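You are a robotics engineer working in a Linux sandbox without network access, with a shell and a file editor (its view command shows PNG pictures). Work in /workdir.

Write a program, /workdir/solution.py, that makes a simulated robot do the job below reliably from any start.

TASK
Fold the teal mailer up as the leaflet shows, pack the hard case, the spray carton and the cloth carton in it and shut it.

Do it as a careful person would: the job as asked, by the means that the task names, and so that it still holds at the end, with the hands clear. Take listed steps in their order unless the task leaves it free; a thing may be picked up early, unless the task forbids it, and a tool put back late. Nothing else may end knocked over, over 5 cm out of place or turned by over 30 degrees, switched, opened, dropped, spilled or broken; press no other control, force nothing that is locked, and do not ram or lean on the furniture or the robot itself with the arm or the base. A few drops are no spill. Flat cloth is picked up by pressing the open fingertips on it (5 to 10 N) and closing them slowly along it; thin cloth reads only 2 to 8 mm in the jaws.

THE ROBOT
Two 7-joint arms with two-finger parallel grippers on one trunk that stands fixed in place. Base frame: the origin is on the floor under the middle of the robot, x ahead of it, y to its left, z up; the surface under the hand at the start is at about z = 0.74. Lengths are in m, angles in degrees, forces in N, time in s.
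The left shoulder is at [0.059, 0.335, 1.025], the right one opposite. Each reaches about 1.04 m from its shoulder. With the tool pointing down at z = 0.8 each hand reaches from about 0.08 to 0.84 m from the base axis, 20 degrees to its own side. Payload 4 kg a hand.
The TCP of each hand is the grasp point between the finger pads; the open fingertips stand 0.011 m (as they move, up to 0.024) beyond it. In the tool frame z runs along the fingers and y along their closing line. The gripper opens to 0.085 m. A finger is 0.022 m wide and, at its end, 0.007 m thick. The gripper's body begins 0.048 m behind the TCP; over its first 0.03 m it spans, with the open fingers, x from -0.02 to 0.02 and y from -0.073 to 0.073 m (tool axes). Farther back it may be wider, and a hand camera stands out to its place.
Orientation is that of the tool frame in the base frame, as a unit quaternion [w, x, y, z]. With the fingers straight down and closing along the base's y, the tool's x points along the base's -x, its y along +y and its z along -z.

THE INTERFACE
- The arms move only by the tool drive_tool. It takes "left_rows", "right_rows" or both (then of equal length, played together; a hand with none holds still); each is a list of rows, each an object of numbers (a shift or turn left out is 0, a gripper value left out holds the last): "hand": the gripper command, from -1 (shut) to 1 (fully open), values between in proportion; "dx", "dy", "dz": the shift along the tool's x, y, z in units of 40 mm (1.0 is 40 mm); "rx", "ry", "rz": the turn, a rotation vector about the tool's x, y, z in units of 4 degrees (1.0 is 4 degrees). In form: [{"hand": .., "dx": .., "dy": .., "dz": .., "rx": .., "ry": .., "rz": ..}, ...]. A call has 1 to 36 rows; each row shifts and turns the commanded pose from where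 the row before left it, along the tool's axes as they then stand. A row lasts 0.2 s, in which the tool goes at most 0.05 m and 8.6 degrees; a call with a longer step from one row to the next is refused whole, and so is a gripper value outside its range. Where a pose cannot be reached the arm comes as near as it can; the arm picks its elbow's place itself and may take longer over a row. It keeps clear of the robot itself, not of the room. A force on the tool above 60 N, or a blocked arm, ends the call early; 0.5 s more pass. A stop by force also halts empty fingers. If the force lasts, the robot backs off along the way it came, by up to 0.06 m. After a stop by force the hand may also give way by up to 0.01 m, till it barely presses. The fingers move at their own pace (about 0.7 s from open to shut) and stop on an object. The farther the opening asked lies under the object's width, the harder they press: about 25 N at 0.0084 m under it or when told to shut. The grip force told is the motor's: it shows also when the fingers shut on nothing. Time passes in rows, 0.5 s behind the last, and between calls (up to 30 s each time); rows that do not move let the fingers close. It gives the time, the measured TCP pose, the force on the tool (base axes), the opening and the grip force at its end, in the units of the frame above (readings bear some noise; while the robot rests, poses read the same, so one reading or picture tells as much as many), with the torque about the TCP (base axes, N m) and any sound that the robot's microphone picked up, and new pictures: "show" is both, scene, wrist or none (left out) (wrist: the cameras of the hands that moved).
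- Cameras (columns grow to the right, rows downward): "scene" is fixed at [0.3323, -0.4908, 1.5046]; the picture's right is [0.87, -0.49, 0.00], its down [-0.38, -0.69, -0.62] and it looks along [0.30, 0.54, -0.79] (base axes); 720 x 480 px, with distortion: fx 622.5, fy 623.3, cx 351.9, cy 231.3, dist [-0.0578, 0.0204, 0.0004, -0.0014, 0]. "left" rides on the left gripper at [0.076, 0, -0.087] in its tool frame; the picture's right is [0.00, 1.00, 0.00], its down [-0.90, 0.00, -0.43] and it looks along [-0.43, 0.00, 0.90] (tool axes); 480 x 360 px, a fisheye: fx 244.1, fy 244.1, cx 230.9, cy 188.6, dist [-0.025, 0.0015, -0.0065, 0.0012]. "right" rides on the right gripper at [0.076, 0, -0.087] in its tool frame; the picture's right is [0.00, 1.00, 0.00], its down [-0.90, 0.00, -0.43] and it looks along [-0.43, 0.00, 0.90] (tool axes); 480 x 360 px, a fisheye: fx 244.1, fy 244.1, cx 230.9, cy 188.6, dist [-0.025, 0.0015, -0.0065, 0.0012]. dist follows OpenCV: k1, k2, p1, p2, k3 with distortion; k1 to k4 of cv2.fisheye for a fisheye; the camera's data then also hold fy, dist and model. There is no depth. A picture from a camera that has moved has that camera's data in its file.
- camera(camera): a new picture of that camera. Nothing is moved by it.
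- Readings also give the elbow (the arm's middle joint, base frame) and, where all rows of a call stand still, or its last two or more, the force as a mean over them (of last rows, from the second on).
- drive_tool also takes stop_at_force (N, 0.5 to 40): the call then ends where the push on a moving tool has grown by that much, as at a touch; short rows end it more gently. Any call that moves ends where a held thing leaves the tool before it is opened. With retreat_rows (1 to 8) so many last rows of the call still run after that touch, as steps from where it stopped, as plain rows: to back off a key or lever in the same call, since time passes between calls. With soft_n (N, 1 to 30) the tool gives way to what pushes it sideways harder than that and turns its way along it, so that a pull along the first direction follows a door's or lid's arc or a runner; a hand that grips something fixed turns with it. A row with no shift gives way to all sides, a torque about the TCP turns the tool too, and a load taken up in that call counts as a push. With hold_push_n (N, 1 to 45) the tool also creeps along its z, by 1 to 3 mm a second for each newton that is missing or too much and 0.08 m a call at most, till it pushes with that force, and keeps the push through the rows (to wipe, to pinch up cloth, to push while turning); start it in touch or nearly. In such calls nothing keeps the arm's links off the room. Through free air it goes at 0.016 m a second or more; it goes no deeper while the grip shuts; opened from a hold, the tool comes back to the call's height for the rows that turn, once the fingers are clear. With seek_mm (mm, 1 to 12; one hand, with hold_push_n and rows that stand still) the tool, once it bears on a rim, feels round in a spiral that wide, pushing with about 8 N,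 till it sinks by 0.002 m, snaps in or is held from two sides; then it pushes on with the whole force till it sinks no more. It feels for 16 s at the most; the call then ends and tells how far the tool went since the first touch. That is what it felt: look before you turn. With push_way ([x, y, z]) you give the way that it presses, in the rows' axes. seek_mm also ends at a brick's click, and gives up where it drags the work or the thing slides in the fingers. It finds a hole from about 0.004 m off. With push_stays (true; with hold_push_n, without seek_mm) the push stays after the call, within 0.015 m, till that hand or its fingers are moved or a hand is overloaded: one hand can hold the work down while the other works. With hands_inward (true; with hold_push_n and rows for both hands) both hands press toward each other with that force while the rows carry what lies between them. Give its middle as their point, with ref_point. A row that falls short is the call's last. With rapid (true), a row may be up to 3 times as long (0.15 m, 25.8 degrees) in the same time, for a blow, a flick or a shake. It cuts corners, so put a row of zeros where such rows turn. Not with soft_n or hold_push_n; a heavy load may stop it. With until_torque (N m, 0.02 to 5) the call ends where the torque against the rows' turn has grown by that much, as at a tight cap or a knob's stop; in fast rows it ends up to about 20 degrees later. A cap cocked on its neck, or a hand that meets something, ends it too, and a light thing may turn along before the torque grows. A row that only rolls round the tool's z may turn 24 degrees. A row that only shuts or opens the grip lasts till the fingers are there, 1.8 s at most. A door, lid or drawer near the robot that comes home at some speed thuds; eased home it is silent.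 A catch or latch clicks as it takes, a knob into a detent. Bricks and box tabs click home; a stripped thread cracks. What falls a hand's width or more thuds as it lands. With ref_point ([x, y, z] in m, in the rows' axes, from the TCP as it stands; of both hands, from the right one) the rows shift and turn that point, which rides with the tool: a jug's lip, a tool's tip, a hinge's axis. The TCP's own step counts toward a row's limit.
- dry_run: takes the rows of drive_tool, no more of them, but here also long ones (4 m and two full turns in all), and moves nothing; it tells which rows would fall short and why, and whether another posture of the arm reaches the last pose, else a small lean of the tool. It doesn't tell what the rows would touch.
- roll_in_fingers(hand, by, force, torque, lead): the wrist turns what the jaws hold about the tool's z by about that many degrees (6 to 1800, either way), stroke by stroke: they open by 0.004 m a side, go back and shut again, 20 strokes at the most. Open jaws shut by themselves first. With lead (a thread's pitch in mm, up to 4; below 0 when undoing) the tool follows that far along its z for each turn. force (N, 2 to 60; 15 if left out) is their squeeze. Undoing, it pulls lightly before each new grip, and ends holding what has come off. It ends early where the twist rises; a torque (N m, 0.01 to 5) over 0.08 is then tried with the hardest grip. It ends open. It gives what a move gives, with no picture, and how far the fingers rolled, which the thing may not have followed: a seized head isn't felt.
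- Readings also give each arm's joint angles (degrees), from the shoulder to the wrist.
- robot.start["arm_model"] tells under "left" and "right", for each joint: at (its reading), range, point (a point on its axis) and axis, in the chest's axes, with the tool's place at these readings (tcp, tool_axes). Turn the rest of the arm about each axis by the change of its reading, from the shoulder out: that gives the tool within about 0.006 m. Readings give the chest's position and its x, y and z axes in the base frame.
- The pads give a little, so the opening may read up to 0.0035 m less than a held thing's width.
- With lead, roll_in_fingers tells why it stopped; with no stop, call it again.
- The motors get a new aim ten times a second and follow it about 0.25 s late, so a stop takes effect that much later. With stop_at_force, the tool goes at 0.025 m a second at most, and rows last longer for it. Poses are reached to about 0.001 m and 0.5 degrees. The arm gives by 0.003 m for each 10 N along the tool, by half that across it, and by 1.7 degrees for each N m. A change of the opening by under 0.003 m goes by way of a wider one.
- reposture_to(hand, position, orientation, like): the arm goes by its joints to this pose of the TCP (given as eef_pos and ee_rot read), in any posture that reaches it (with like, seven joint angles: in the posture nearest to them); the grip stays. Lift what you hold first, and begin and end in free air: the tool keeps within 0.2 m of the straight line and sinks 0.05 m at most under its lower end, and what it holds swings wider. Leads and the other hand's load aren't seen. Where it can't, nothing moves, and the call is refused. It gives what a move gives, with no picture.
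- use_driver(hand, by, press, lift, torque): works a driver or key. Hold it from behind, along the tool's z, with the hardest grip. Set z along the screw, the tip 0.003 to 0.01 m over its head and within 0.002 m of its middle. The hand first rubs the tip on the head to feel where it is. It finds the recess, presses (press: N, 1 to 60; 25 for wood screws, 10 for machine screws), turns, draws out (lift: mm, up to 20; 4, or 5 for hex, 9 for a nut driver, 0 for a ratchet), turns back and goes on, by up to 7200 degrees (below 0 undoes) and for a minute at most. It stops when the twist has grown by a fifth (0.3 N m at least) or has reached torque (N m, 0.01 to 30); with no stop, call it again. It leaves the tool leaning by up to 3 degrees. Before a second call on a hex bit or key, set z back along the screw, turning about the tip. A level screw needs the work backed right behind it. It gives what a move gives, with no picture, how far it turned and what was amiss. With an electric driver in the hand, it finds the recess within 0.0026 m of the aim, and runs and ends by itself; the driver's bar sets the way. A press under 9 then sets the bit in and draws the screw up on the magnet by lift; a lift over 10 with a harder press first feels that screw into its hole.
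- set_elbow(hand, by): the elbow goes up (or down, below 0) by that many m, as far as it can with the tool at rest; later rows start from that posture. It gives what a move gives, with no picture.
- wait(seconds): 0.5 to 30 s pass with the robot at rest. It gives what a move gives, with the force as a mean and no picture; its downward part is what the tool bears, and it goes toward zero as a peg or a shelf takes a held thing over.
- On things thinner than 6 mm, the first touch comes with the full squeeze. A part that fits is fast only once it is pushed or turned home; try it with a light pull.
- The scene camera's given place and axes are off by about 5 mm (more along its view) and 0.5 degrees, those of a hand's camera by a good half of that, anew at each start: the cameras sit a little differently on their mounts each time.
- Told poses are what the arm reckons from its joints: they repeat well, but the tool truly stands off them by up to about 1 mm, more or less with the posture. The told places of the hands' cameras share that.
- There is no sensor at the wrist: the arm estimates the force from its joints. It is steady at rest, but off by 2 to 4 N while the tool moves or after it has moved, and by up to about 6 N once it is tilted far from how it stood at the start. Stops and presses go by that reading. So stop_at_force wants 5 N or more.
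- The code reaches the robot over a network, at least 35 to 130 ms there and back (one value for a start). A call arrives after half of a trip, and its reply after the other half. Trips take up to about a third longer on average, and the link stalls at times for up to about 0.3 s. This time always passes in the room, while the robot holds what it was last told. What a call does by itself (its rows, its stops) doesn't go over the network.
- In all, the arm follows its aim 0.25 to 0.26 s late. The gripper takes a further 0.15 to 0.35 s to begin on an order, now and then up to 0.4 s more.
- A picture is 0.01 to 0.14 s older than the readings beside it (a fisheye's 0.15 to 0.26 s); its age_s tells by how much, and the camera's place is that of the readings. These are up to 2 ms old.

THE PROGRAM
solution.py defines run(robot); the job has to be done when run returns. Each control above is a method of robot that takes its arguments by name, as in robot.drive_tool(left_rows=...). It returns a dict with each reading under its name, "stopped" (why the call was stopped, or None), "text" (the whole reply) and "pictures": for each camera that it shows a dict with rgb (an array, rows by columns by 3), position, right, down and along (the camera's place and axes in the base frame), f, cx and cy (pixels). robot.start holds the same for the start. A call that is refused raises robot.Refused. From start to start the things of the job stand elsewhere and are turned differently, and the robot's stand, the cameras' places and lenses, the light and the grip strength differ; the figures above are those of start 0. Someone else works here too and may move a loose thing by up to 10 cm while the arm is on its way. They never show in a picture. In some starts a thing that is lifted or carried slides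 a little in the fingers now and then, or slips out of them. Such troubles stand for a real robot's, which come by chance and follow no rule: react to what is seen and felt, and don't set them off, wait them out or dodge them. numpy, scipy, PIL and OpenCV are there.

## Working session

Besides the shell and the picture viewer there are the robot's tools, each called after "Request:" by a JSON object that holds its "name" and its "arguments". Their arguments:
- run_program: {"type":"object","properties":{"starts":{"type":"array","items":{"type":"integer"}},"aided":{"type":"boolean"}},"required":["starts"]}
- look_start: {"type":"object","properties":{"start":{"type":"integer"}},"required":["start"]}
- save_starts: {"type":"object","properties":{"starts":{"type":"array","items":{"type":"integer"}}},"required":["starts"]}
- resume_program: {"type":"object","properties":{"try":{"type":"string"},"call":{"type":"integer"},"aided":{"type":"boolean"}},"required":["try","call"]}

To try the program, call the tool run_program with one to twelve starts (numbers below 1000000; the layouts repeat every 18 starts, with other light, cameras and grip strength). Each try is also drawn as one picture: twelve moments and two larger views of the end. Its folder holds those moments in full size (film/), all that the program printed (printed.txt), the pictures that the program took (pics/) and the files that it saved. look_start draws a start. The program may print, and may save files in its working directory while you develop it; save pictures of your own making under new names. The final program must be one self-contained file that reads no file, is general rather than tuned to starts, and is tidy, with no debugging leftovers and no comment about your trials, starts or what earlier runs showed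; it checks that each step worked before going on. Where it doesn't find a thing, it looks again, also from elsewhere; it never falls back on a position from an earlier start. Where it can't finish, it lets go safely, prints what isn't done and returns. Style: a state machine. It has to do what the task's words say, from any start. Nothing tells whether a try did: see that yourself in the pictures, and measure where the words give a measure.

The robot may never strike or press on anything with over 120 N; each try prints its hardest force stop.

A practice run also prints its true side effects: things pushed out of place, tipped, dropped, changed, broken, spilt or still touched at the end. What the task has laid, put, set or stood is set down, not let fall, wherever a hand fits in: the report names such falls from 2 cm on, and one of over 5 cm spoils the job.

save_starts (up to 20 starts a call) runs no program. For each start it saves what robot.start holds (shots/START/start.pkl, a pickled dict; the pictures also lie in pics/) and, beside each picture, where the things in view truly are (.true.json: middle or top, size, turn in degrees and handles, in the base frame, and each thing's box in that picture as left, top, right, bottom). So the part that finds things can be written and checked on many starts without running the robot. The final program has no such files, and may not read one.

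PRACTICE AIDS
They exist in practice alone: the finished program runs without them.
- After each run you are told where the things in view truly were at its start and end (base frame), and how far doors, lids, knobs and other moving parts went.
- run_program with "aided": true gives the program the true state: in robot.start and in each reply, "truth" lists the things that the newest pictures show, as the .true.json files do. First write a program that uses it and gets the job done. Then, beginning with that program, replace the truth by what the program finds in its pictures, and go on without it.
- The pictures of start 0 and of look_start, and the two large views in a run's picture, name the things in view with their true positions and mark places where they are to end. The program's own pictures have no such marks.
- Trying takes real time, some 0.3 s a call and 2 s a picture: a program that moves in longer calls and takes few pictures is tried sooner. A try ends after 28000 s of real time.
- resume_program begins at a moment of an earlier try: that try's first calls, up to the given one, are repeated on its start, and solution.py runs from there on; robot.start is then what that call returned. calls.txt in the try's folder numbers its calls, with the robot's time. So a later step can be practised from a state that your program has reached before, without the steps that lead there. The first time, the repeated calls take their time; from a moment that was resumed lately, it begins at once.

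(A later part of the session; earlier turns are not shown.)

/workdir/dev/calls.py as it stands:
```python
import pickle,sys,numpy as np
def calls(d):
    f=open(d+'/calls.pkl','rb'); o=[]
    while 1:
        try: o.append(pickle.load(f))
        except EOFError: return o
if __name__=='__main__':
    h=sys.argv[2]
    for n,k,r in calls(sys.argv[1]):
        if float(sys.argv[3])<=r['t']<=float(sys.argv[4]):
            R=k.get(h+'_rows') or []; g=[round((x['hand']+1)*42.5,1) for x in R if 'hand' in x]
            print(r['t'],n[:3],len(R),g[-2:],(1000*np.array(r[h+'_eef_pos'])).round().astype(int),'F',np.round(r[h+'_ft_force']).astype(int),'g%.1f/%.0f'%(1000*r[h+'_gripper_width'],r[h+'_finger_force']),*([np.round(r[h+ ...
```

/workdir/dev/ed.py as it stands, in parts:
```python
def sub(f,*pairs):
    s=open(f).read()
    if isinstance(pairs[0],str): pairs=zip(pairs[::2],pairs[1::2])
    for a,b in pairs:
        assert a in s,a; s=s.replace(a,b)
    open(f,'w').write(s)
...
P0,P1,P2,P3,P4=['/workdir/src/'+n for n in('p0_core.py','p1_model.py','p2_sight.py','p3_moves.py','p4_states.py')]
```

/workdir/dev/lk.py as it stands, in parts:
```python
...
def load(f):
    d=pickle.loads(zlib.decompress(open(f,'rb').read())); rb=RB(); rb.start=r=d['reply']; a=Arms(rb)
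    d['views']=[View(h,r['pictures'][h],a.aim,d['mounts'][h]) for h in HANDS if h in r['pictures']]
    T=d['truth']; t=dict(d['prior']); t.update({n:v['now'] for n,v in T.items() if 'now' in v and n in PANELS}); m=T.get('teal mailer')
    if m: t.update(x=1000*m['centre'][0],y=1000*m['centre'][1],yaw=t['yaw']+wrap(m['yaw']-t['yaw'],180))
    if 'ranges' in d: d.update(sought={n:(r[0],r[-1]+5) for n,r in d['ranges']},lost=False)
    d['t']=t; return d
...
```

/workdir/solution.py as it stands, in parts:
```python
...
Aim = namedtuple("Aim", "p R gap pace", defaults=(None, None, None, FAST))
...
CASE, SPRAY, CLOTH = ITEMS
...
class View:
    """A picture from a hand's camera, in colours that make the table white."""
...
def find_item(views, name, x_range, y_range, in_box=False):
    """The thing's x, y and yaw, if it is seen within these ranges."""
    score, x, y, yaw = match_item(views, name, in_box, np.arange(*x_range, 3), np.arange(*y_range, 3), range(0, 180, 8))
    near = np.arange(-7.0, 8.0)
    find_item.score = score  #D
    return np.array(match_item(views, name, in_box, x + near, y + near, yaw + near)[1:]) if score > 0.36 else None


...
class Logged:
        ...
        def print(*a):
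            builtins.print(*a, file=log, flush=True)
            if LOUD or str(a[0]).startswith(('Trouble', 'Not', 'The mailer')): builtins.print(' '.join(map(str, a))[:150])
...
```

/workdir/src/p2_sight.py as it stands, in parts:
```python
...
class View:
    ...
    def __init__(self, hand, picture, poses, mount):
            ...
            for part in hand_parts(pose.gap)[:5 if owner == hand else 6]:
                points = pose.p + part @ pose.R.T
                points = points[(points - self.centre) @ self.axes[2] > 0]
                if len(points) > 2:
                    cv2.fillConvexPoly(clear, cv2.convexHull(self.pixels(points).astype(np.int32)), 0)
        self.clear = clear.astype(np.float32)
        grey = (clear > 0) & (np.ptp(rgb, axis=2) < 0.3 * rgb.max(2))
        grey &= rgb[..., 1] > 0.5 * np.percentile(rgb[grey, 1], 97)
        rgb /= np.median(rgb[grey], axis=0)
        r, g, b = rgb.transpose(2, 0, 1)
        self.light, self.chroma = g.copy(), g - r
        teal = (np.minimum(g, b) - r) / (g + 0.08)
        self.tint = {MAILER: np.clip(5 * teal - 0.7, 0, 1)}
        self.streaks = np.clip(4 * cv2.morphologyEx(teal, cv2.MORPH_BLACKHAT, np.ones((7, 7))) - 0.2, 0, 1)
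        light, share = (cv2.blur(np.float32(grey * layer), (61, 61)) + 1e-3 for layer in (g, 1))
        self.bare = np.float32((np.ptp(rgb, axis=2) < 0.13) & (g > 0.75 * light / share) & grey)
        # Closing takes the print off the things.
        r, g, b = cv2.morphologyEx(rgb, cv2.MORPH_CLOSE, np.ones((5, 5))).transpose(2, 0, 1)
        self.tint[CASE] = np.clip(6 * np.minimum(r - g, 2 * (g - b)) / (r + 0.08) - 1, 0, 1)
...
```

```bash
cd /workdir && cat src/p4_states.py; cat dev/harness.py
```

```text
# ---------------------------------------------------------------- the states

class Job(Packer):
    """Each state does its step, looks, and tells whether the step is done."""

    def survey(self, attempt):
        """Finds the table's edges and all the things, and how the cameras sit on the hands."""
        self.mounts = {hand: np.zeros(6) for hand in HANDS}
        views = self.overview(attempt)
        self.find_table(views)
        shape, quality = fit(views + self.tour(500, 50, [FROM_CORNER, FROM_FRONT, FROM_ABOVE]), find_blank(views),
                             ROUGH, mounts=list(self.mounts.values()))
        self.shape.update(shape)
        self.find_table(views)
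        print("survey q%.2f E%g M%g" % (quality, self.edge, self.middle))  #D
        if quality < 0.7 or not self.spot_items(views):
            return False
        self.map_room(views)
        return True

    def align(self, attempt):
        """Sets aside what lies in the way and slides the blank, a quarter turn at a time, to the table's edge."""
        if attempt:
            views = self.overview(attempt - 1)
            self.shape.update(fit(views, find_blank(views), ROUGH)[0])
            self.spot_items(views)
        area = self.work_area()
        for name in sorted(ITEMS, key=lambda name: -abs(self.items[name][1] - self.middle)):
            if (footprint(name, self.items[name]) & area).any():
                hand = "left" if self.items[name][1] > self.middle else "right"
                self.put(hand, self.pick(hand, name, self.parking(hand, name, area)), 45)
                self.release_item(hand)
        route = self.route()
        turned = np.abs(route[:, 2] - route[0, 2])
        stroke = route[turned <= turned[-1] / np.ceil(turned[-1] / 95 + 1e-6) + 2]
        if not self.slide(stroke) or len(stroke) < len(route):
            return False
        self.look()
        return np.all(np.abs(wrap(self.pose - route[-1])) < (6, 15, 2))

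    def lift_back(self, attempt):
        if attempt and self.shape["back wall"] < 10 and not self.align(attempt):
            return False
        self.raise_back()
        self.look({"back wall": (0, 100)})
        return self.shape["back wall"] > 30

    def lift_front(self, attempt):
        """Raises the front wall and takes the mailer by it away from the table's edge."""
        if self.shape["front wall"] < 25:
            self.raise_front()
            self.holder, self.shape["front wall"] = "right", 90.0
        else:
            self.grip_front("right")
        self.look()
        self.carry(min(495, self.edge + 190), self.middle - 72)
        self.release_front(53)
        self.look({"front wall": (0, 95)})
        return self.shape["front wall"] > 25

    def stand_back(self, attempt):
        self.set_back()
        self.shape.update({"left back ear": -44.0, "right back ear": -44.0})
        self.look({"back wall": (30, 120)})
        return self.shape["back wall"] > 78

    def hold(self, hand, x, y):
        """Has that hand hold the mailer by its front wall at this place."""
        if self.holder != hand or np.hypot(*(self.pose[:2] - (x, y))) > 12:
            if self.holder != hand:
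                self.grip_front(hand)
            self.carry(x, y)
            self.look()

    def ears(self, attempt, hand):
        self.hold(OTHER[hand], 505, self.middle - 55 + 30 * SIDE[hand])
        sweeps = {hand + " back ear": (1, -70, 163), hand + " front ear": (-1, -20, 159)}
        for name, (end, first, last) in sweeps.items():
            if self.shape[name] < 70:
                self.fold_flap(hand, end, 100, 28, 32, first, last)
                self.shape[name] = 90.0
        self.look(dict.fromkeys(sweeps, (-40, 100)))
        return all(self.shape[name] > 70 for name in sweeps)

    def side(self, attempt, hand):
        outer, top, inner = (hand + name for name in (" outer wall", " wall top", " inner wall"))
        self.hold(OTHER[hand], 505, self.middle - 65 + 40 * SIDE[hand])
        if self.shape[outer] < 20:
            self.raise_side(hand)
            self.look({outer: (0, 70)})
            if self.shape[outer] < 20:
                return False
        rolled = self.shape[top] + self.shape[inner] > 40
        self.square_back(hand, 91 if rolled else 89.5)
        self.look()  #D
        clicked = self.latch(hand, self.cradle_side(hand) if rolled else self.roll_side(hand))
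        self.shape.update({outer: 90.0, top: 90.0, inner: 90.0} if clicked else {outer: 50.0, top: 50.0, inner: 50.0})
        self.look({outer: (20, 70)} if clicked else {outer: (20, 95), inner: (-50, 135)})
        return self.shape[outer] > 77 and self.shape[top] + self.shape[inner] > 150

    def wing(self, attempt, hand):
        name = hand + " lid wing"
        self.hold(OTHER[hand], *((505, self.middle - 105) if hand == "left" else
                                 (max(455, self.edge + 75), min(0, self.middle - 55))))
        self.fold_flap(hand, 1, 92.2, 122, 36, -30, 167 + 3 * attempt)
        self.shape[name] = 93.0
        self.look({name: (0, 110)})
        return self.shape[name] > 85

    def tuck(self, attempt):
        self.hold("left", *self.pose[:2])
        self.crease_lid()
        self.release_front(90)
        self.shape.update({"lid": -29.0, "tuck flap": 63.0})
        self.look({"lid": (-50, 30), "tuck flap": (0, 90)})
        return self.shape["lid"] < -12 and self.shape["tuck flap"] > 35

    def pack(self, attempt, name):
        if self.packed(name) is not None:
            return True
        if not (self.spot_items(self.views, [name]) or self.spot_items(self.overview(attempt), [name])):
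            return False
        hand = "left" if self.items[name][1] > self.pose[1] else "right"
        frame, (u, v, w) = self.frame(hand), ITEMS[name].place
        start = frame.local((*self.items[name][:2], TABLE))
        # The way in leads round the box and over its front wall, past the lid's wings.
        via = frame.point([(220, start[1], 0), (220, -38, 0), (SIDE[hand] * u, -38, 0)][int(start[0] > 220):])
        aim = self.pick(hand, name, (*self.frame().point((u, v, 0))[:2], self.pose[2]), via)
        if self.put(hand, offset(aim, w * EZ), 85, *via) > 14:
            raise Setback("the %s does not go down into the box" % name)
        self.release_item(hand)
        self.look()
        return self.packed(name) is not None

    def settle(self, attempt, name):
        """Gets the thing to its place in the box, clear of the other things' places and of the lid's flaps."""
        found = self.packed(name)
        self.tell(name, found)  #D
        if found is None:
            raise Setback("the %s is not seen in the box" % name)
        miss = ITEMS[name].rest - found[:2]
        if np.all(np.abs(miss) < 5 + attempt):
            return True
        hand = "right" if found[0] > 20 else "left"
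        self.steady(OTHER[hand])
        if name == CASE and miss[1] >= 5:
            self.push_back(hand)
        else:
            self.drag(hand, name, np.clip(found[:2], (-70, -36), (70, 22)), miss * (1 if name == CASE else 1.7))
        self.unsteady(OTHER[hand])
        self.look()
        return False

    def shut(self, attempt):
        self.steady("left")
        self.close_lid()
        self.square_front()
        self.arms.go("right", *self.lift_off("right", 100))
        self.shape.update({"lid": 90.0, "tuck flap": 90.0, "back wall": 90.0, "front wall": 90.0})
        self.arms.wait(5)
        self.look({"lid": (-40, 75)})
        return self.shape["lid"] > 80


# Each state's step and how often it may be tried, in their order.
STATES = {"finding the things": (Job.survey, 4),
          "laying the blank straight": (Job.align, 8),
          "creasing the back wall": (Job.lift_back, 3),
          "raising the front wall": (Job.lift_front, 4),
          "standing the back wall up": (Job.stand_back, 3),
          "folding the left ears in": (partial(Job.ears, hand="left"), 4),
          "folding the right ears in": (partial(Job.ears, hand="right"), 4),
          "locking the right side": (partial(Job.side, hand="right"), 6),
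          "locking the left side": (partial(Job.side, hand="left"), 6),
          "folding the lid's left wing": (partial(Job.wing, hand="left"), 4),
          "folding the lid's right wing": (partial(Job.wing, hand="right"), 4),
          "folding the tuck flap": (Job.tuck, 3),
          "packing the hard case": (partial(Job.pack, name=CASE), 6),
          "making room for the cartons": (partial(Job.settle, name=CASE), 8),
          "packing the spray carton": (partial(Job.pack, name=SPRAY), 6),
          "settling the spray carton": (partial(Job.settle, name=SPRAY), 8),
          "packing the cloth carton": (partial(Job.pack, name=CLOTH), 6),
          "settling the cloth carton": (partial(Job.settle, name=CLOTH), 8),
          "settling the hard case": (partial(Job.settle, name=CASE), 6),
          "shutting the lid": (Job.shut, 4)}


def let_go(job):
    """Sets down what is carried, where it was picked up, and takes both hands up and clear."""
    arms = job.arms
    if arms.carrying:
        hand, origin = arms.carrying
        try:
            arms.go(hand, Aim(gap=origin.gap), PAUSE)
            if arms.measured(hand).gap > origin.gap + 3:
                job.put(hand, origin, 85)
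                job.release_item(hand)
        finally:
            arms.carrying = None
    job.holder = None
    arms.move({hand: [Aim(gap=min(85.0, arms.measured(hand).gap + 15)), *job.lift_off(hand, 30), raised(hand, arms.aim[hand])._replace(gap=None)]
               for hand in HANDS})


def run(robot):
    job, states, attempts, upset = Job(robot), list(STATES), Counter(), False
    job, states = dev(robot, states)  #D
    while states:
        step, limit = STATES[states[0]]
        attempts[states[0]] += 1
        if attempts[states[0]] > PATIENCE + 2 * states[0].startswith(("lay", "mak", "set", "pac")): break  #D
        try:
            if upset or attempts[states[0]] > limit:
                let_go(job)
            if attempts[states[0]] > limit:
                break
            if upset and job.shape["back wall"] > 10:
                job.look({"back wall": (0, 120), "front wall": (0, 95)}, lost=True)
            upset = False
            print("== t%.0f" % job.arms.reply["t"], states[0])  #D
            if step(job, attempts[states[0]] - 1):
                states.pop(0)
        except (Setback, robot.Refused) as trouble:
            print("Trouble while %s: %s" % (states[0], trouble))
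            job.note("trouble", "scene")  #D
            upset = True
            if attempts[states[0]] > limit + 1:
                break
    print("Not done: " + "; ".join(states) if states else "The mailer is folded, packed and shut.")


import pickle, zlib
SHORT = lambda n: ''.join(w[0] for w in n.split()).upper()
class Dev(Job):
    truth = {}; last = {}; fresh = {}; n = 0; ns = 0
    def take(s, r):
        T = {t['name'].replace('teal mailer ', ''): t for t in r.get('truth') or []}
        s.truth.update(T); s.fresh.update(T)
    def tshape(s, T):
        o = {n: t['now'] for n, t in T.items() if 'now' in t and n in PANELS}; m = T.get('teal mailer')
        if m: o.update(x=1000 * m['centre'][0], y=1000 * m['centre'][1], yaw=s.shape.get('yaw', -90) + wrap(m['yaw'] - s.shape.get('yaw', -90), 180), tilt=m['tilt'])
        return o
    def news(s, t):
        o = ['%s%.0f' % (SHORT(n) if n in PANELS else n, v) for n, v in t.items() if abs(s.last.get(n, 0) - v) >= 1.5 and not s.last.update({n: v})]
        snd = [l[:40] for l in s.arms.heard.split('\n') if 'heard' in l]; o += snd[s.ns:]; s.ns = len(snd)
        return ' '.join(o)
    def snap(s, aims):
        v = Job.snap(s, aims); s.fresh = {}; s.take(s.arms.reply); s.raw = s.arms.reply; return v
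    def dump(s, **k):
        s.n += 1; open('look%02d.pkz' % s.n, 'wb').write(zlib.compress(pickle.dumps(dict(reply=dict(s.raw), prior=s.shape, mounts=s.mounts, truth=s.truth, fresh=list(s.fresh), room=(s.edge, s.middle), holder=s.holder, **k))))
    def compare(s, shape, q, sought, lost):
        t = s.tshape(s.fresh); s.dump(sought=sought, lost=lost)
        if not t:
            print('look%d t%.0f q%.2f' % (s.n, s.arms.reply['t'], q), s.news(shape)); return shape, q
        e = {n: shape[n] - v for n, v in t.items() if n in shape}
        print('look%d t%.0f q%.2f' % (s.n, s.arms.reply['t'], q), s.news(t), '| err', ' '.join('%s%+.*f' % (SHORT(n) if n in PANELS else n, n in POSE, v) for n, v in e.items() if abs(v) > (3.5 if n in PANELS and n != 'back wall' else 1.2)))
        bad = {n: t[n] for n, v in e.items() if abs(v) > (10 if n in PANELS else 4)} if HELP else {}
        return {**shape, **bad}, 1.0 if HELP else q
    def tell(s, name, *more):
        t = s.fresh.get(name); p = s.items[name]; s.dump(item=name, close=not more)
        print(' ', name, 's%.2f' % find_item.score, *[m if m is None else m.round(1) for m in more or [p]], *(['err', np.round([*(p[:2] - 1000 * np.array(t['centre'][:2])), wrap(p[2] - t['yaw'], 180)], 1), 'tilt%d' % t['tilt'] * (t['tilt'] > 2)] if t else []))
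    def note(s, tag, *cams):
        a = s.arms; A = turn(EZ, -90); o = ''; s.fresh = {}
        for h in HANDS:
            e = (a.measured(h).p - a.aim[h].p) @ A
            if h == s.holder and np.linalg.norm(e[:2]) < 3 and 3 < e[2] < 9: continue
            if np.linalg.norm(e) > 2.5 or abs(a.measured(h).gap - a.aim[h].gap) > 1: o += ' %s e%s g%.1f' % (h[0].upper(), e.round(0).astype(int).tolist(), a.measured(h).gap)
        for c in cams[:2 if 'truth' in a.robot.start else 0]: s.take(a.robot.camera(camera=c))
        o = (o + ' ' + s.news(s.tshape(s.fresh))).replace(', ', ',')
        if o.strip(): print('  ' + tag + o)
class Logged:
    def __init__(s, robot): s._r = robot; s._f = open('calls.pkl', 'wb')
    def __getattr__(s, n):
        f = getattr(s._r, n)
        if n not in ('drive_tool', 'reposture_to', 'wait'): return f
        def g(**k):
            r = f(**k); pickle.dump((n, k, {a: b for a, b in r.items() if a not in ('pictures', 'truth')}), s._f); s._f.flush(); return r
        return g
def dev(robot, states):
    global print
    if 'job' not in vars(robot):
        import builtins
        log = open('log.txt', 'w'); robot = Logged(robot)
        def print(*a):
            builtins.print(*a, file=log, flush=True)
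            if LOUD or str(a[0]).startswith(('Trouble', 'Not', 'The mailer')): builtins.print(' '.join(map(str, a))[:150])
    j = vars(robot).get('job', Dev)(robot)
    if RESUME:
        j.edge, j.middle, j.holder, j.mounts, j.shape, j.items = RESUME; j.mounts = {h: np.array(m) for h, m in j.mounts.items()}; j.arms.wall = j.middle + 459
        j.room = np.minimum(np.linalg.norm(GRID[..., :2] - (j.edge + 278, j.middle - 385), axis=-1) - 50, np.linalg.norm(GRID[..., :2] - (j.edge + 223, j.middle - 530), axis=-1) - 80)
        if j.holder: a = j.arms; a.aim[j.holder] = a.aim[j.holder]._replace(p=a.aim[j.holder].p - 5 * EZ, gap=0.0)
    for code in EXTRA: exec(code, {**globals(), 'j': j, 'a': j.arms})
    return j, states[FIRST:LAST]
```

```bash
cd /workdir && cut -c1-170 runs/061_start4/log.txt | grep -v '^  \(flap\|tipped\|held\|back\|pinched\|lid\|tuck\|squared\|side\|up\|down\)' 
```

```text
== t0 finding the things
survey q0.94 E298.5 M42
== t11 laying the blank straight
  spray carton s0.59 [ 528.5 -213.    28. ] err [-1.5 -1.  -1. ] 
hover q0.74 [ 1.4 -0.8 -0. ]
== t56 laying the blank straight
hover q0.89 [ 0.7 -0.7  0.1]
look2 t99 q0.90 x377 y41 yaw-90 | err y+1.6
== t99 creasing the back wall
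repose right 0.5 42 True raise_back
repose left 0.5 12 True raise_back
look3 t158 q0.96  | err 
== t158 raising the front wall
repose right 0.5 148 True raise_front
look4 t190 q0.74 FW89 ROW2 tilt2 | err BW+2 y+2.6
look5 t208 q0.94 ROW0 x493 y-36 yaw-92 tilt0 | err x-1.4
== t208 standing the back wall up
repose right 0.5 67 True set_back
look6 t270 q0.90 RBE-44 | err x-1.2
== t270 folding the left ears in
repose right 0.5 151 True grip_front
look7 t289 q0.90 FW90 RFE-2 BW96 x507 y-46 yaw-90 | err 
repose left 0.5 71 True fold_flap
look8 t343 q0.91 LFE91 LBE92 | err LFE+4 x-1.9 y+2.4
== t343 folding the right ears in
look9 t368 q0.94 BW89 x505 y14 | err LFE+4
repose right 0.5 70 True fold_flap
look10 t421 q0.91 RFE90 RBE91 | err LFE+4 RFE+5
== t421 locking the right side
repose right 1 22 True raise_side
look11 t446 q0.88  | err LFE+4 RFE+5 x-1.3
look12 t458 q0.89  | err LFE+4 RFE+5 x-1.5
repose right 0.5 230 True latch
  squeezed L e[0,1,3] g3.2 RIW99 RWT80
  pecked L e[0,1,2] g2.8 R e[1,0,12] g9.1 RIW87 RWT93 heard: click,click
look13 t499 q0.86  | err LFE+4 RFE+5
== t499 locking the left side
repose right 0.5 13 True grip_front
look14 t525 q0.90 RWT92 y-64 | err RFE+5 LFE+4 x-1.4 y+1.5
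repose left 1 22 True raise_side
look15 t549 q0.90  | err RFE+5 LFE+4 x-3.4 y+1.6
look16 t560 q0.88  | err RFE+5 LFE+4 x-2.9 y+2.0
repose left 0.5 330 True latch
  squeezed LIW98 LWT81 heard: click,click
  pecked L e[0,2,12] g9.5 LIW88 LWT92
look17 t612 q0.87  | err RFE+5 LFE+5
== t612 folding the lid's left wing
look18 t638 q0.81  | err RFE+5 LFE+5 y+1.4
== t638 folding the lid's right wing
look19 t657 q0.85 x456 y-14 | err LFE+5 RFE+5 x-1.4
repose right 0.5 36 True fold_flap
look20 t691 q0.83  | err LFE+5 RFE+5
== t691 folding the tuck flap
repose right 1 15 True crease_lid
look21 t724 q0.69  | err LLW+4 LFE+5 RFE+5
== t724 packing the hard case
  hard case s0.85 [611.5 362.  146. ] err [-0.5 -1.  -1. ] 
look23 t758 q0.67  | err LLW+4 RFE+5 LFE+5
== t758 making room for the cartons
  hard case s0.85 [ 3.  4. -0.] err [-0.1 -1.3  0. ] 
  pushed R e[-1,0,5] g0.0 
look25 t782 q0.71  | err LLW+4 RFE+5 LFE+5
== t782 making room for the cartons
  hard case s0.84 [ 3.  27.   0.1] err [-1.5 -2.7  0. ] 
== t782 packing the spray carton
  spray carton s0.74 [ 643.5 -243.    90. ] err [-1.5  0.   0. ] 
look28 t810 q0.72  | err LLW+4 LFE+5 RFE+5
== t810 settling the spray carton
  spray carton s0.77 [ 37.  -20.9   0.1] err [0.  0.4 0. ] 
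== t810 packing the cloth carton
Trouble while packing the cloth carton: the cloth carton is not where it was
look30 t836 q0.75  | err LLW+4 RFE+5 LFE+5
== t836 packing the cloth carton
  cloth carton s0.69 [ 371.5 -318.   177. ] err [-0.5  0.   0. ] 
look32 t867 q0.75  | err LLW+4 RFE+5 LFE+5
== t867 settling the cloth carton
  cloth carton s0.74 [-41.  -24.1  -1.9] err [-1.7 -0.8 -1. ] 
== t867 settling the hard case
  hard case s0.78 [ 2.  24.   1.1] err [-4.7 -1.8  1. ] 
== t867 shutting the lid
  front pushed R e[0,2,1] g71.1 x462 y-16 yaw-94
look35 t925 q0.71  | err LLW+4 L-9 FW+4 BW-1 x-1.4
The mailer is folded, packed and shut.
```

```bash
cd /workdir && for s in 10 16 17; do echo "--- $s"; cut -c1-150 runs/061_start$s/log.txt | grep  'repose\|survey\|carton s\|case s\|pecked\|REFUSED\|hover\|==' | tr '\n' ';' | sed 's/the //g'; echo; done
```

```text
--- 10
== t0 finding things;survey q0.96 E253.5 M37;== t16 laying blank straight;  spray carton s0.78 [ 387.5 -301.   152. ] err [ 1.5 -1.   0. ] ;repose right 0.5 34 True pick;  cloth carton s0.81 [ 566.5 -203.    57. ] err [ 0.5  0.  -1. ] ;hover q0.68 [-1.9  0.1 -0. ];== t96 creasing back wall;repose right 0.5 37 True raise_back;repose left 0.5 11 True raise_back;== t149 raising front wall;repose right 0.5 181 True raise_front;== t196 standing back wall up;repose right 0.5 47 True set_back;== t256 folding left ears in;repose right 0.5 230 True grip_front;repose left 0.5 71 True fold_flap;== t329 folding right ears in;repose right 0.5 69 True fold_flap;== t406 locking right side;repose right 1 23 True raise_side;repose right 0.5 213 True latch;  pecked L e[1,1,3] g3.2 R e[-1,0,12] g9.3 RIW88 RWT92 heard: click,click;== t477 locking left side;repose right 0.5 13 True grip_front;repose left 1 22 True raise_side;repose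 left 0.5 327 True latch;  pecked L e[-1,2,13] g9.6 LIW86 LWT94 x509 heard: click,click;== t589 folding lid's left wing;repose left 1 38 True fold_flap;== t618 folding lid's right wing;repose right 0.5 36 True fold_flap;== t668 folding tuck flap;repose right 1 15 True crease_lid;== t702 packing hard case;  hard case s0.90 [457.5 385.  150. ] err [1.5 0.  0. ] ;== t731 making room for cartons;  hard case s0.85 [ 0.   5.  -0.3] err [ 0.8 -0.6  0. ] ;== t758 making room for cartons;  hard case s0.85 [ 1.9 30.   0.2] err [ 1.6 -1.4  0. ] ;== t758 packing spray carton;  spray carton s0.77 [ 386.5 -342.    90. ] err [1.5 1.  0. ] ;== t792 settling spray carton;  spray carton s0.70 [ 38.1 -20.8   1.3] err [2.6 0.5 0. ] ;== t792 packing cloth carton;  cloth carton s0.83 [ 611.5 -430.    -1. ] err [ 1.5 -1.  -1. ] ;  cloth carton s0.85 [ 610.5 -430.    -1. ] err [ 0.5 -1.  -1. ] ;== t822 settling cloth carton;  cloth carton s0.67 [-39.9 -22.1  -1.8] err [ 2.8 -2.5 -1. ] ;== t822 settling hard case;  hard case s0.80 [ 1.9 27.   1.2] err [-0.2 -1.5  1. ] ;== t822 shutting lid;
--- 16
== t0 finding things;survey q0.98 E299.5 M40;== t21 laying blank straight;repose left 0.5 17 True pick;  hard case s0.88 [467.5 368.    6. ] err [-0.5  0.   0. ] ;  spray carton s0.80 [ 382.5 -204.    71. ] err [-0.5  1.   0. ] ;repose right 0.5 15 True pick;  cloth carton s0.76 [ 501.5 -199.   138. ] err [-1.5  0.   0. ] ;repose right 0.5 48 True slide;hover q0.82 [ 0.3 -0.8 -0. ];== t118 laying blank straight;repose left 0.5 25 True slide;hover q0.78 [-2.3 -2.4  0.1];== t167 laying blank straight;hover q0.87 [-0.6 -2.   0. ];== t192 creasing back wall;repose right 1 41 True raise_back;== t239 raising front wall;repose right 0.5 150 True raise_front;== t286 standing back wall up;repose right 0.5 68 True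 set_back;== t344 folding left ears in;repose right 0.5 150 False grip_front;repose right 1 138 False grip_front;repose right None 136 False grip_front;repose left 0.5 72 True fold_flap;== t415 folding right ears in;repose right 0.5 70 True fold_flap;== t491 locking right side;repose right 1 22 True raise_side;repose right 0.5 225 True latch;  pecked R e[0,0,12] g10.0 RIW88 RWT93 heard: click,click;== t565 locking left side;repose left 1 22 True raise_side;repose left 0.5 329 True latch;  pecked L e[-1,0,12] g9.7 LIW86 LWT94 heard: click,click;== t671 folding lid's left wing;== t699 folding lid's right wing;repose right 0.5 36 True fold_flap;== t754 folding tuck flap;repose right 1 15 True crease_lid;== t784 packing hard case;repose left 1 34 True pick;  hard case s0.86 [568.5 395.   90. ] err [-1.5  2.   0. ] ;== t825 making room for cartons;  hard case s0.83 [ 2.   1.  -0.1] err [-0.4 -0.7  0. ] ;== t849 making room for cartons;  hard case s0.84 [ 2.  27.   0.1] err [-2.3 -0.3  0. ] ;== t849 packing spray carton;  spray carton s0.73 [ 375.5 -346.    92. ] err [-0.5  0.   0. ] ;== t883 settling spray carton;  spray carton s0.75 [ 34.9 -21.2   0.6] err [-0.8  1.3 -1. ] ;== t883 packing cloth carton;  cloth carton s0.80 [ 438.5 -318.    -1. ] err [-1.5  1.  -1. ] ;== t910 settling cloth carton;  cloth carton s0.72 [-42.1 -22.7   0.7] err [ 0.  -1.3  1. ] ;== t910 settling hard case;  hard case s0.79 [ 1.2 26.   0.7] err [-3.  -0.3  1. ] ;== t910 shutting lid;
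--- 17
== t0 finding things;survey q0.98 E348.5 M89;== t28 laying blank straight;repose right 0.5 17 True pick;  cloth carton s0.76 [ 473.5 -269.    27. ] err [-1.5  0.   0. ] ;  hard case s0.84 [480.5 388.  148. ] err [ 0.5  0.  -1. ] ;  spray carton s0.72 [ 438.5 -133.    76. ] err [-1.5  0.   0. ] ;repose right 1 40 True slide;hover q0.92 [ 0.2 -0.2 -0.1];== t119 laying blank straight;hover q0.89 [-0.7 -0.8  0.2];== t159 creasing back wall;repose right 1 47 True raise_back;== t203 raising front wall;repose right 0.5 114 True raise_front;== t252 standing back wall up;repose right 0.5 62 True set_back;== t322 folding left ears in;repose right 0.5 127 True grip_front;repose left 0.5 67 True fold_flap;== t392 folding right ears in;repose right 0.5 77 True fold_flap;== t469 locking right side;repose right 0.5 259 True latch;  pecked R e[0,0,12] g9.5 RIW90 RWT90 heard: click,click;== t543 locking left side;repose left 0.5 23 True raise_side;repose left 0.5 320 True latch;  pecked L e[1,0,12] g9.5 LIW88 LWT93;== t643 folding lid's left wing;repose left 0.5 36 True fold_flap;== t672 folding lid's right wing;repose right 0.5 37 True fold_flap;== t729 folding tuck flap;repose right 0.5 16 True crease_lid;== t771 packing hard case;  hard case s0.88 [478.5 422.   90. ] err [-1.5  2.   0. ] ;== t808 making room for cartons;  hard case s0.83 [ 1.   3.  -0.1] err [-0.7  0.   0. ] ;== t832 making room for cartons;  hard case s0.84 [ 0.1 28.  -0.3] err [-1.5 -0.1  0. ] ;== t832 packing spray carton;  spray carton s0.77 [ 378.5 -305.    89. ] err [-1.5  0.   0. ] ;== t862 settling spray carton;  spray carton s0.70 [ 34.9 -21.2   0.7] err [-0.3  1.6  1. ] ;== t862 packing cloth carton;  cloth carton s0.79 [ 439.5 -269.     1. ] err [-1.5  1.   1. ] ;== t893 settling cloth carton;  cloth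 carton s0.71 [-42. -23.  -1.] err [-1.6  0.5 -1. ] ;== t893 settling hard case;  hard case s0.80 [ 0. 25.  1.] err [-4.6  0.5  1. ] ;== t893 shutting lid;
```

```bash
cd /workdir && python3 dev/calls.py runs/061_start4 right 810 845 q | cut -c1-160 | head -30; python3 dev/calls.py runs/061_start4 left 810 845 q | cut -c1-160 | head -30; cat dev/evi.py; ls runs/061_start4/pics | tail -30 | tr '\n' ' '
```

```text
810.4 dri 5 [] [ 408 -218 1023] F [-1  1  1] g0.0/30 [ 29  -3   4 117  11  48 -31] -344  
814.3 dri 12 [] [ 500 -179 1084] F [0 0 1] g0.0/29 [22 21  5 74 -2 86 73] -279  
817.6 dri 12 [] [ 464 -139 1083] F [0 1 0] g0.0/30 [ 42   9  13  92   5  66 -30] -290  
820.0 dri 7 [85.0] [ 422 -202  990] F [1 0 1] g85.1/0 [ 49  12  23 107  10  59 -82] -268  
822.0 dri 7 [] [ 380 -265  898] F [1 0 0] g85.1/0 [  46   20   32  118    1   51 -117] -228  
823.0 dri 2 [] [ 380 -266  838] F [1 0 1] g85.1/0 [  43   28   29  122   -4   39 -114] -201  
824.0 dri 2 [] [ 380 -265  838] F [1 0 0] g85.1/0 [  43   27   29  122   -4   39 -114] -202  
826.7 dri 8 [] [ 380 -265 1011] F [0 0 1] g85.1/0 [  49    9   33  106    6   72 -119] -280  
830.3 dri 14 [0.0] [ 246 -153 1012] F [1 1 0] g0.0/30 [ 78 -14   6 130  28  59 -86] -427  
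831.2 dri 1 [] [ 246 -153 1012] F [1 1 0] g0.0/30 [ 78 -14   6 130  28  59 -86] -426  
834.8 rep 0 [] [ 408 -218 1023] F [0 0 0] g0.0/30 [ 29  -3   4 117  11  48 -30] -344  
836.4 dri 5 [] [ 408 -218 1023] F [ 0 -1 -1] g0.0/30 [ 29  -3   4 117  11  48 -30] -344  
842.0 dri 6 [85.0] [ 393 -242  960] F [0 0 1] g84.7/0 [ 25   7  -4 119  21  50 -90] -313  
843.8 dri 6 [] [ 378 -266  898] F [1 0 0] g84.7/0 [  25   18    5  118   12   50 -126] -280  
844.8 dri 2 [] [ 378 -267  838] F [ 1 -1  1] g84.7/0 [  26   25    6  122   13   39 -128] -257  
810.4 dri 5 [] [ 408  190 1023] F [ 1  0 -1] g0.0/29 [ 32  -1   2 115  13  49 -37] 338  
814.3 dri 12 [] [ 500  278 1084] F [-1 -2 -2] g0.0/30 [ 8 18  2 78 -1 84 84] 318  
817.6 dri 12 [] [ 463  238 1084] F [1 0 0] g0.0/30 [ 22   4   7  98   4  64 -16] 325  
820.0 dri 0 [] [ 463  238 1084] F [-1  0 -1] g0.0/30 [ 22   4   7  98   4  64 -16] 325  
822.0 dri 0 [] [ 464  238 1084] F [ 0 -1  0] g0.0/29 [ 22   4   7  98   4  64 -16] 325  
823.0 dri 0 [] [ 463  238 1084] F [1 0 0] g0.0/30 [ 22   4   7  98   4  64 -16] 325  
824.0 dri 0 [] [ 464  238 1083] F [ 0  0 -1] g0.0/30 [ 22   4   7  98   4  64 -16] 325  
826.7 dri 8 [15.0] [ 463  238 1083] F [ 0 -2  0] g14.7/0 [ 22   4   7  98   4  64 -16] 325  
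830.3 dri 14 [0.0] [ 246  126 1012] F [ 0  0 -2] g0.0/30 [ 40  -9 -27 126  22  56 -79] 381  
831.2 dri 0 [] [ 246  126 1012] F [ 0 -1 -1] g0.0/29 [ 40 -10 -27 126  22  56 -79] 381  
834.8 rep 0 [] [ 246  126 1012] F [ 1  0 -2] g0.0/29 [ 40 -10 -27 126  22  56 -79] 381  
836.4 dri 5 [] [ 408  190 1023] F [-1  0 -1] g0.0/29 [ 28  -1  -2 115  13  49 -37] 337  
842.0 dri 0 [] [ 407  190 1023] F [ 0 -2  0] g0.0/29 [ 28  -1  -2 115  13  49 -37] 337  
843.8 dri 0 [] [ 407  190 1023] F [0 0 0] g0.0/29 [ 28  -1  -2 115  13  49 -37] 337  
844.8 dri 0 [] [ 407  190 1023] F [ 0 -1 -2] g0.0/30 [ 28  -1  -2 115  13  49 -37] 337  
from lk import *
for f in [f for a in sys.argv[1:] for f in sorted(glob.glob(a+'/look*.pkz'))]:
    d=pickle.loads(zlib.decompress(open(f,'rb').read()))
    if 'item' not in d or d['item'] not in d['fresh']: continue
    d=load(f); n=d['item']; t=d['truth'][n]; box=len(d['views'])>1; x,y=1000*np.array(t['centre'][:2]); X,Y=d['prior']['x'],d['prior']['y']
    p=find_item(d['views'],n,(X-45,X+46),(Y-78,Y+79),True) if box else find_item(d['views'],n,(x-120,x+120),(y-120,y+120))
    e=np.array([p[0]-x,p[1]-y,wrap(p[2]-t['yaw'],180)]) if p is not None else np.full(3,99)
    if find_item.score<.62 or abs(e).max()>3.5: print(f[5:],n,box,'%.2f'%find_item.score,e.round(1))
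384_right.json 384_right.png 391_left.json 391_left.png 391_right.json 391_right.png 392_left.json 392_left.png 392_right.json 392_right.png 400_right.json 400_right.png 403_right.json 403_right.png 405_right.json 405_right.png 407_right.json 407_right.png 409_right.json 409_right.png 412_left.json 412_left.png 417_left.json 417_left.png 417_right.json 417_right.png 418_left.json 418_left.png 418_right.json 418_right.png 
```

```bash
cd /workdir && grep -n ' 82[2-5]\.\| 84[4-6]\.' runs/061_start4/calls.txt | cut -c1-140; ls runs/061_start4/pics | grep png | tail -32 | tr '\n' ' '; cat dev/lk.py dev/mont.py
```

```text
323:323 822.0 s drive_tool
324:324 823.0 s drive_tool
325:325 824.0 s drive_tool
326:326 824.1 s camera
334:334 844.8 s drive_tool
335:335 845.8 s drive_tool
355_left.png 355_right.png 359_right.png 367_left.png 367_right.png 368_left.png 368_right.png 369_left.png 369_right.png 370_left.png 370_right.png 374_right.png 375_scene.png 377_left.png 377_right.png 380_left.png 380_right.png 384_right.png 391_left.png 391_right.png 392_left.png 392_right.png 400_right.png 403_right.png 405_right.png 407_right.png 409_right.png 412_left.png 417_left.png 417_right.png 418_left.png 418_right.png """helpers for the lookNN.pkz dumps; main: lk.py files... -> /tmp/m.png (green truth, red fit)"""
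import sys,pickle,zlib,glob; sys.path[:0]=['/workdir','/workdir/dev']
from solution import *
class RB: pass
def load(f):
    d=pickle.loads(zlib.decompress(open(f,'rb').read())); rb=RB(); rb.start=r=d['reply']; a=Arms(rb)
    d['views']=[View(h,r['pictures'][h],a.aim,d['mounts'][h]) for h in HANDS if h in r['pictures']]
    T=d['truth']; t=dict(d['prior']); t.update({n:v['now'] for n,v in T.items() if 'now' in v and n in PANELS}); m=T.get('teal mailer')
    if m: t.update(x=1000*m['centre'][0],y=1000*m['centre'][1],yaw=t['yaw']+wrap(m['yaw']-t['yaw'],180))
    if 'ranges' in d: d.update(sought={n:(r[0],r[-1]+5) for n,r in d['ranges']},lost=False)
    d['t']=t; return d
def draw(v,shapes,z=2,edges=None):
    P=[v.pixels(v.rim(panel_places(s))) for s in shapes]; c=P[0].mean(0); x0,y0=np.clip(c-[160,120],0,[160,120]).astype(int)
    im=cv2.resize(np.ascontiguousarray(v.lens['rgb'][y0:y0+240,x0:x0+320]),None,fx=z,fy=z,interpolation=cv2.INTER_CUBIC)
    im=(255*(im/255.)**.7).astype(np.uint8); Z=lambda p:np.round(((p-[x0,y0]+.5)*z-.5)*8).astype(np.int32)
    for p,col in zip(P,((255,255,0),(255,0,0))):
        for q in Z(p): cv2.circle(im,tuple(q.tolist()),4,col,-1,cv2.LINE_AA,3)
    if edges:
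        pl=panel_places(edges); i,n,f=v.edges(pl,3); p=v.pixels(v.rim(pl)[i])
        for a,b in zip(p,f): cv2.circle(im,tuple(Z(a).tolist()),14,(255,255,255) if np.linalg.norm(a-b)<1.2 else (255,0,255),1,cv2.LINE_AA,3)
    return im
def sheet(ims,cols=2):
    ims=ims+[0*ims[0]]*(-len(ims)%cols); cv2.imwrite('/tmp/m.png',np.vstack([np.hstack(ims[i:i+cols]) for i in range(0,len(ims),cols)])[...,::-1])
if __name__=='__main__':
    ims=[]
    for f in sys.argv[1:]:
        d=load(f); s,q=find_shape(d['views'],d['prior'],d['sought'],d['lost'])
        ims+=[draw(v,[d['t'],s],edges=s) for v in d['views']]
    sheet(ims)
import sys
from PIL import Image, ImageDraw
out,cols,scale=sys.argv[1],int(sys.argv[2]),float(sys.argv[3]); fs=sys.argv[4:]
ims=[Image.open(f).convert('RGB') for f in fs]
w,h=int(ims[0].width*scale),int(ims[0].height*scale)
W=Image.new('RGB',(w*cols,h*((len(ims)+cols-1)//cols)))
for i,(im,f) in enumerate(zip(ims,fs)):
    im=im.resize((w,h),Image.LANCZOS); ImageDraw.Draw(im).text((3,3),f.split('/')[-1],fill=(255,255,0)); W.paste(im,(w*(i%cols),h*(i//cols)))
W.save(out)
```

```bash
cd /workdir && P=runs/061_start4/pics; python3 dev/mont.py /tmp/m.png 2 1 $P/374_right.png $P/384_right.png; cat $P/374_right.json | head -c 700
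```

```text
{"position": [0.3679, -0.3215, 0.9385], "right": [-0.9822, 0.188, -0.0023], "down": [0.1821, 0.9546, 0.2356], "along": [0.0464, 0.231, -0.9718], "f": 244.1, "cx": 230.9, "cy": 188.6, "fy": 244.1, "dist": [-0.025, 0.0015, -0.0065, 0.0012], "model": "fisheye", "age_s": 0.248}
```

View /tmp/m.png

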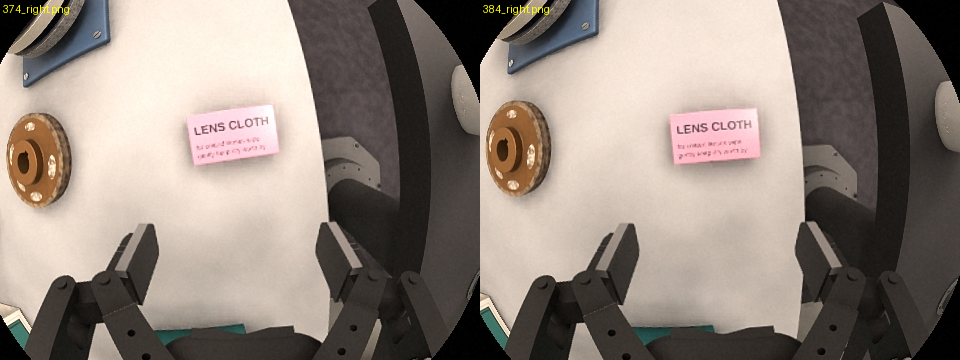

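```bash
cd /workdir && cat > dev/pv.py <<'E'
"""views from a run's saved pictures: pv(run, '374_right')"""
import sys,json,pickle; sys.path[:0]=['/workdir','/workdir/dev']
from solution import *
CAM=np.array([[0,1,0],[-0.9004,0,-0.435],[-0.435,0,0.9004]])
def pv(run,name,gap=85.0,mount=np.zeros(6)):
    p=json.load(open(f'{run}/pics/{name}.json')); p['rgb']=cv2.imread(f'{run}/pics/{name}.png')[...,::-1]; h=name.split('_')[1]
    R=np.array([p[k] for k in ('right','down','along')]).T@CAM
    return View(h,p,{h:Aim(1000*np.array(p['position'])-R@[76,0,-87],R,gap)},mount)
E
cat > /tmp/a.py <<'E'
import sys; sys.path[:0]=['/workdir/dev']
from pv import *
ims=[]
for n in ('374_right','384_right'):
    v=pv('runs/061_start4',n); print(find_item([v],CLOTH,(250,490),(-440,-200)),find_item.score)
    rgb=v.lens['rgb']; c=(135,232)
    print(rgb[108:165:8,195:275:20].reshape(-1,12))
    print('table',rgb[190,230],rgb[80,230])
    ims.append(np.hstack([rgb[60:220,140:330],np.repeat((255*v.tint[CLOTH][60:220,140:330,None]).astype(np.uint8),3,2)]))
cv2.imwrite('/tmp/m.png',np.hstack(ims)[...,::-1])
E
OMP_NUM_THREADS=1 python3 /tmp/a.py
```

```text
None 0.3470602333545685
[[241 221 207 222 201 190 243 207 207 255 239 245]
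 [255 223 231 254 217 228 253 218 230 255 235 241]
 [255 218 230 144 100 112 255 218 230 255 226 234]
 [180 133 146 228 184 195 255 213 228 255 228 238]
 [255 216 230 252 208 220 248 189 201 255 199 208]
 [255 214 227 255 207 221 255 201 216 253 192 203]
 [255 209 220 255 208 222 255 209 223 221 171 173]
 [252 196 202 187 163 153 181 165 156 192 177 166]]
table [243 223 211] [254 236 224]
[ 368. -319.   -2.] 0.6953513026237488
[[226 209 197 201 182 173 197 174 165 212 176 172]
 [253 195 207 253 198 209 254 200 212 253 210 219]
 [254 196 208 255 201 214 255 207 217 180 136 144]
 [255 201 214 255 196 208 255 198 211 255 200 212]
 [255 195 207 255 192 203 255 192 206 228 165 176]
 [255 195 205 255 190 202 255 186 200 253 182 193]
 [255 193 204 255 187 199 255 185 198 255 187 198]
 [225 176 174 166 141 134 148 132 123 156 141 132]]
table [213 197 184] [242 223 209]
```

View /tmp/m.png

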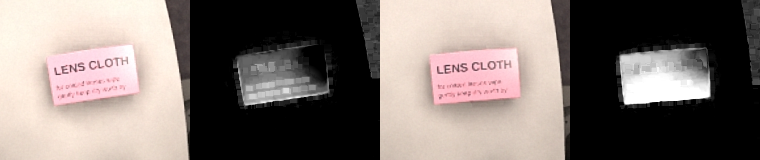

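```bash
cd /workdir && cat dev/ed.py && export OMP_NUM_THREADS=1 && python3 dev/evi.py runs/05[5-9]_* runs/06* > /tmp/before.txt; cat > /tmp/e.py <<'E'
import sys; sys.path[:0]=['/workdir/dev']
from ed import *
sub(P2,"""        rgb /= np.median(rgb[grey], axis=0)
        r, g, b = rgb.transpose(2, 0, 1)
""","""        burnt = (rgb[..., 0] > 246) & (rgb[..., 1] < 243)
        rgb /= np.median(rgb[grey], axis=0)
        r, g, b = rgb.transpose(2, 0, 1)
        # Where the red is burnt out, pink still shows in the blue.
        r[burnt] = np.maximum(r, 3 * b - 2 * g)[burnt]
""")
E
python3 /tmp/e.py; python3 build.py tries=3; python3 /tmp/a.py | grep -v '^ \[\|^\[\[\|table'; python3 dev/evi.py runs/05[5-9]_* runs/06* > /tmp/after.txt; cat /tmp/before.txt; echo; diff /tmp/before.txt /tmp/after.txt
```

```text
def sub(f,*pairs):
    s=open(f).read()
    if isinstance(pairs[0],str): pairs=zip(pairs[::2],pairs[1::2])
    for a,b in pairs:
        assert a in s,a; s=s.replace(a,b)
    open(f,'w').write(s)
def cut(f,a,b,new):
    s=open(f).read(); i=s.index(a); j=s.index(b,i) if b else len(s); open(f,'w').write(s[:i]+new+s[j:])
P0,P1,P2,P3,P4=['/workdir/src/'+n for n in('p0_core.py','p1_model.py','p2_sight.py','p3_moves.py','p4_states.py')]
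[ 368. -319.   -2.] 0.759849488735199
[ 368. -319.   -2.] 0.826124906539917
058_start11/look33.pkz cloth carton True 0.50 [-0.9 -1.9 -5. ]
058_start11/look34.pkz hard case True 0.72 [-3.9 -0.9  0. ]
058_start5/look04.pkz cloth carton False 0.51 [-1.  1.  1.]
058_start5/look39.pkz cloth carton True 0.61 [2.7 0.1 0. ]
058_start8/look28.pkz hard case True 0.79 [ 3.9 -1.5  0. ]
058_start8/look29.pkz hard case True 0.79 [ 3.9 -1.5  0. ]
060_start11/look09.pkz cloth carton True 0.55 [-1.  -1.9  3. ]
061_start17/look35.pkz hard case True 0.80 [-4.6  0.5  1. ]
061_start4/look01.pkz spray carton False 0.58 [-1.  0.  0.]
061_start4/look34.pkz hard case True 0.78 [-4.7 -1.8  1. ]

3c3
< 058_start5/look04.pkz cloth carton False 0.51 [-1.  1.  1.]
---
> 058_start5/look04.pkz cloth carton False 0.54 [-1.  1.  1.]
```

```bash
cd /workdir && python3 build.py final out=/tmp/f.py && awk 'length>120{print FILENAME":"FNR": "$0}' /tmp/f.py; python3 -m pyflakes /tmp/f.py 2>&1 | head; python3 - <<'E'
import re,ast
s=open('/tmp/f.py').read(); t=ast.parse(s)
names=[n.name for n in ast.walk(t) if isinstance(n,(ast.FunctionDef,ast.ClassDef))]+[x.id for n in t.body if isinstance(n,ast.Assign) for x in ast.walk(n.targets[0]) if isinstance(x,ast.Name)]
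print([n for n in names if len(re.findall(r'\b'+n+r'\b',s))<2])
for f in ast.walk(t):
    if isinstance(f,ast.FunctionDef):
        st={x.id for x in ast.walk(f) if isinstance(x,ast.Name) and isinstance(x.ctx,ast.Store)}|{a.arg for a in f.args.args}
        ld={x.id for x in ast.walk(f) if isinstance(x,ast.Name) and isinstance(x.ctx,ast.Load)}
        if st-ld-{'_','attempt'}: print(f.name,st-ld)
E
```

```text
/tmp/f.py:411: # Size; whether it is gripped end to end, and how deep; where its underside is let go in the box, and where it is to lie.
/tmp/f.py:753:         bare, _ = plan_view(views, lambda view: np.maximum(view.bare, view.tint[MAILER]), GRID[:, 0, 0], GRID[0, :, 1], 0)
/tmp/f.py:754:         free = np.any([bare > 0.5, GRID[..., 0] < self.edge + 10, *(footprint(*it, 25) for it in self.items.items())], 0)
/tmp/f.py:763:             poses[1:1] = [(x + 42 * sin(yaw), y - 42 * cos(yaw), yaw) for yaw in (here[2], *span(here[2], poses[1][2], 4))]
/tmp/f.py:769:         poses = [pose for a, b in zip(route, route[1:]) for pose in np.linspace(a, b, 2 + int(np.linalg.norm(b - a) / 12))]
/tmp/f.py:955:         arms.repose(hand, frame.aim((120, -95, 150), attitude(90 + 90 * SIDE[hand], 10), loose.gap), before, grasp, *upright)
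/tmp/f.py:1173:         path = [frame.aim((0, v, w), R, 70.0, pace) for v, w, pace in ((-45, 110, FAST), (-36, 70, BRISK), (-36, 22, SLOW))]
/tmp/f.py:1431:     arms.move({hand: [Aim(gap=min(85.0, arms.measured(hand).gap + 15)), *job.lift_off(hand, 30), raised(hand, arms.aim[hand])._replace(gap=None)]
python3.13: No module named pyflakes
['run']
```

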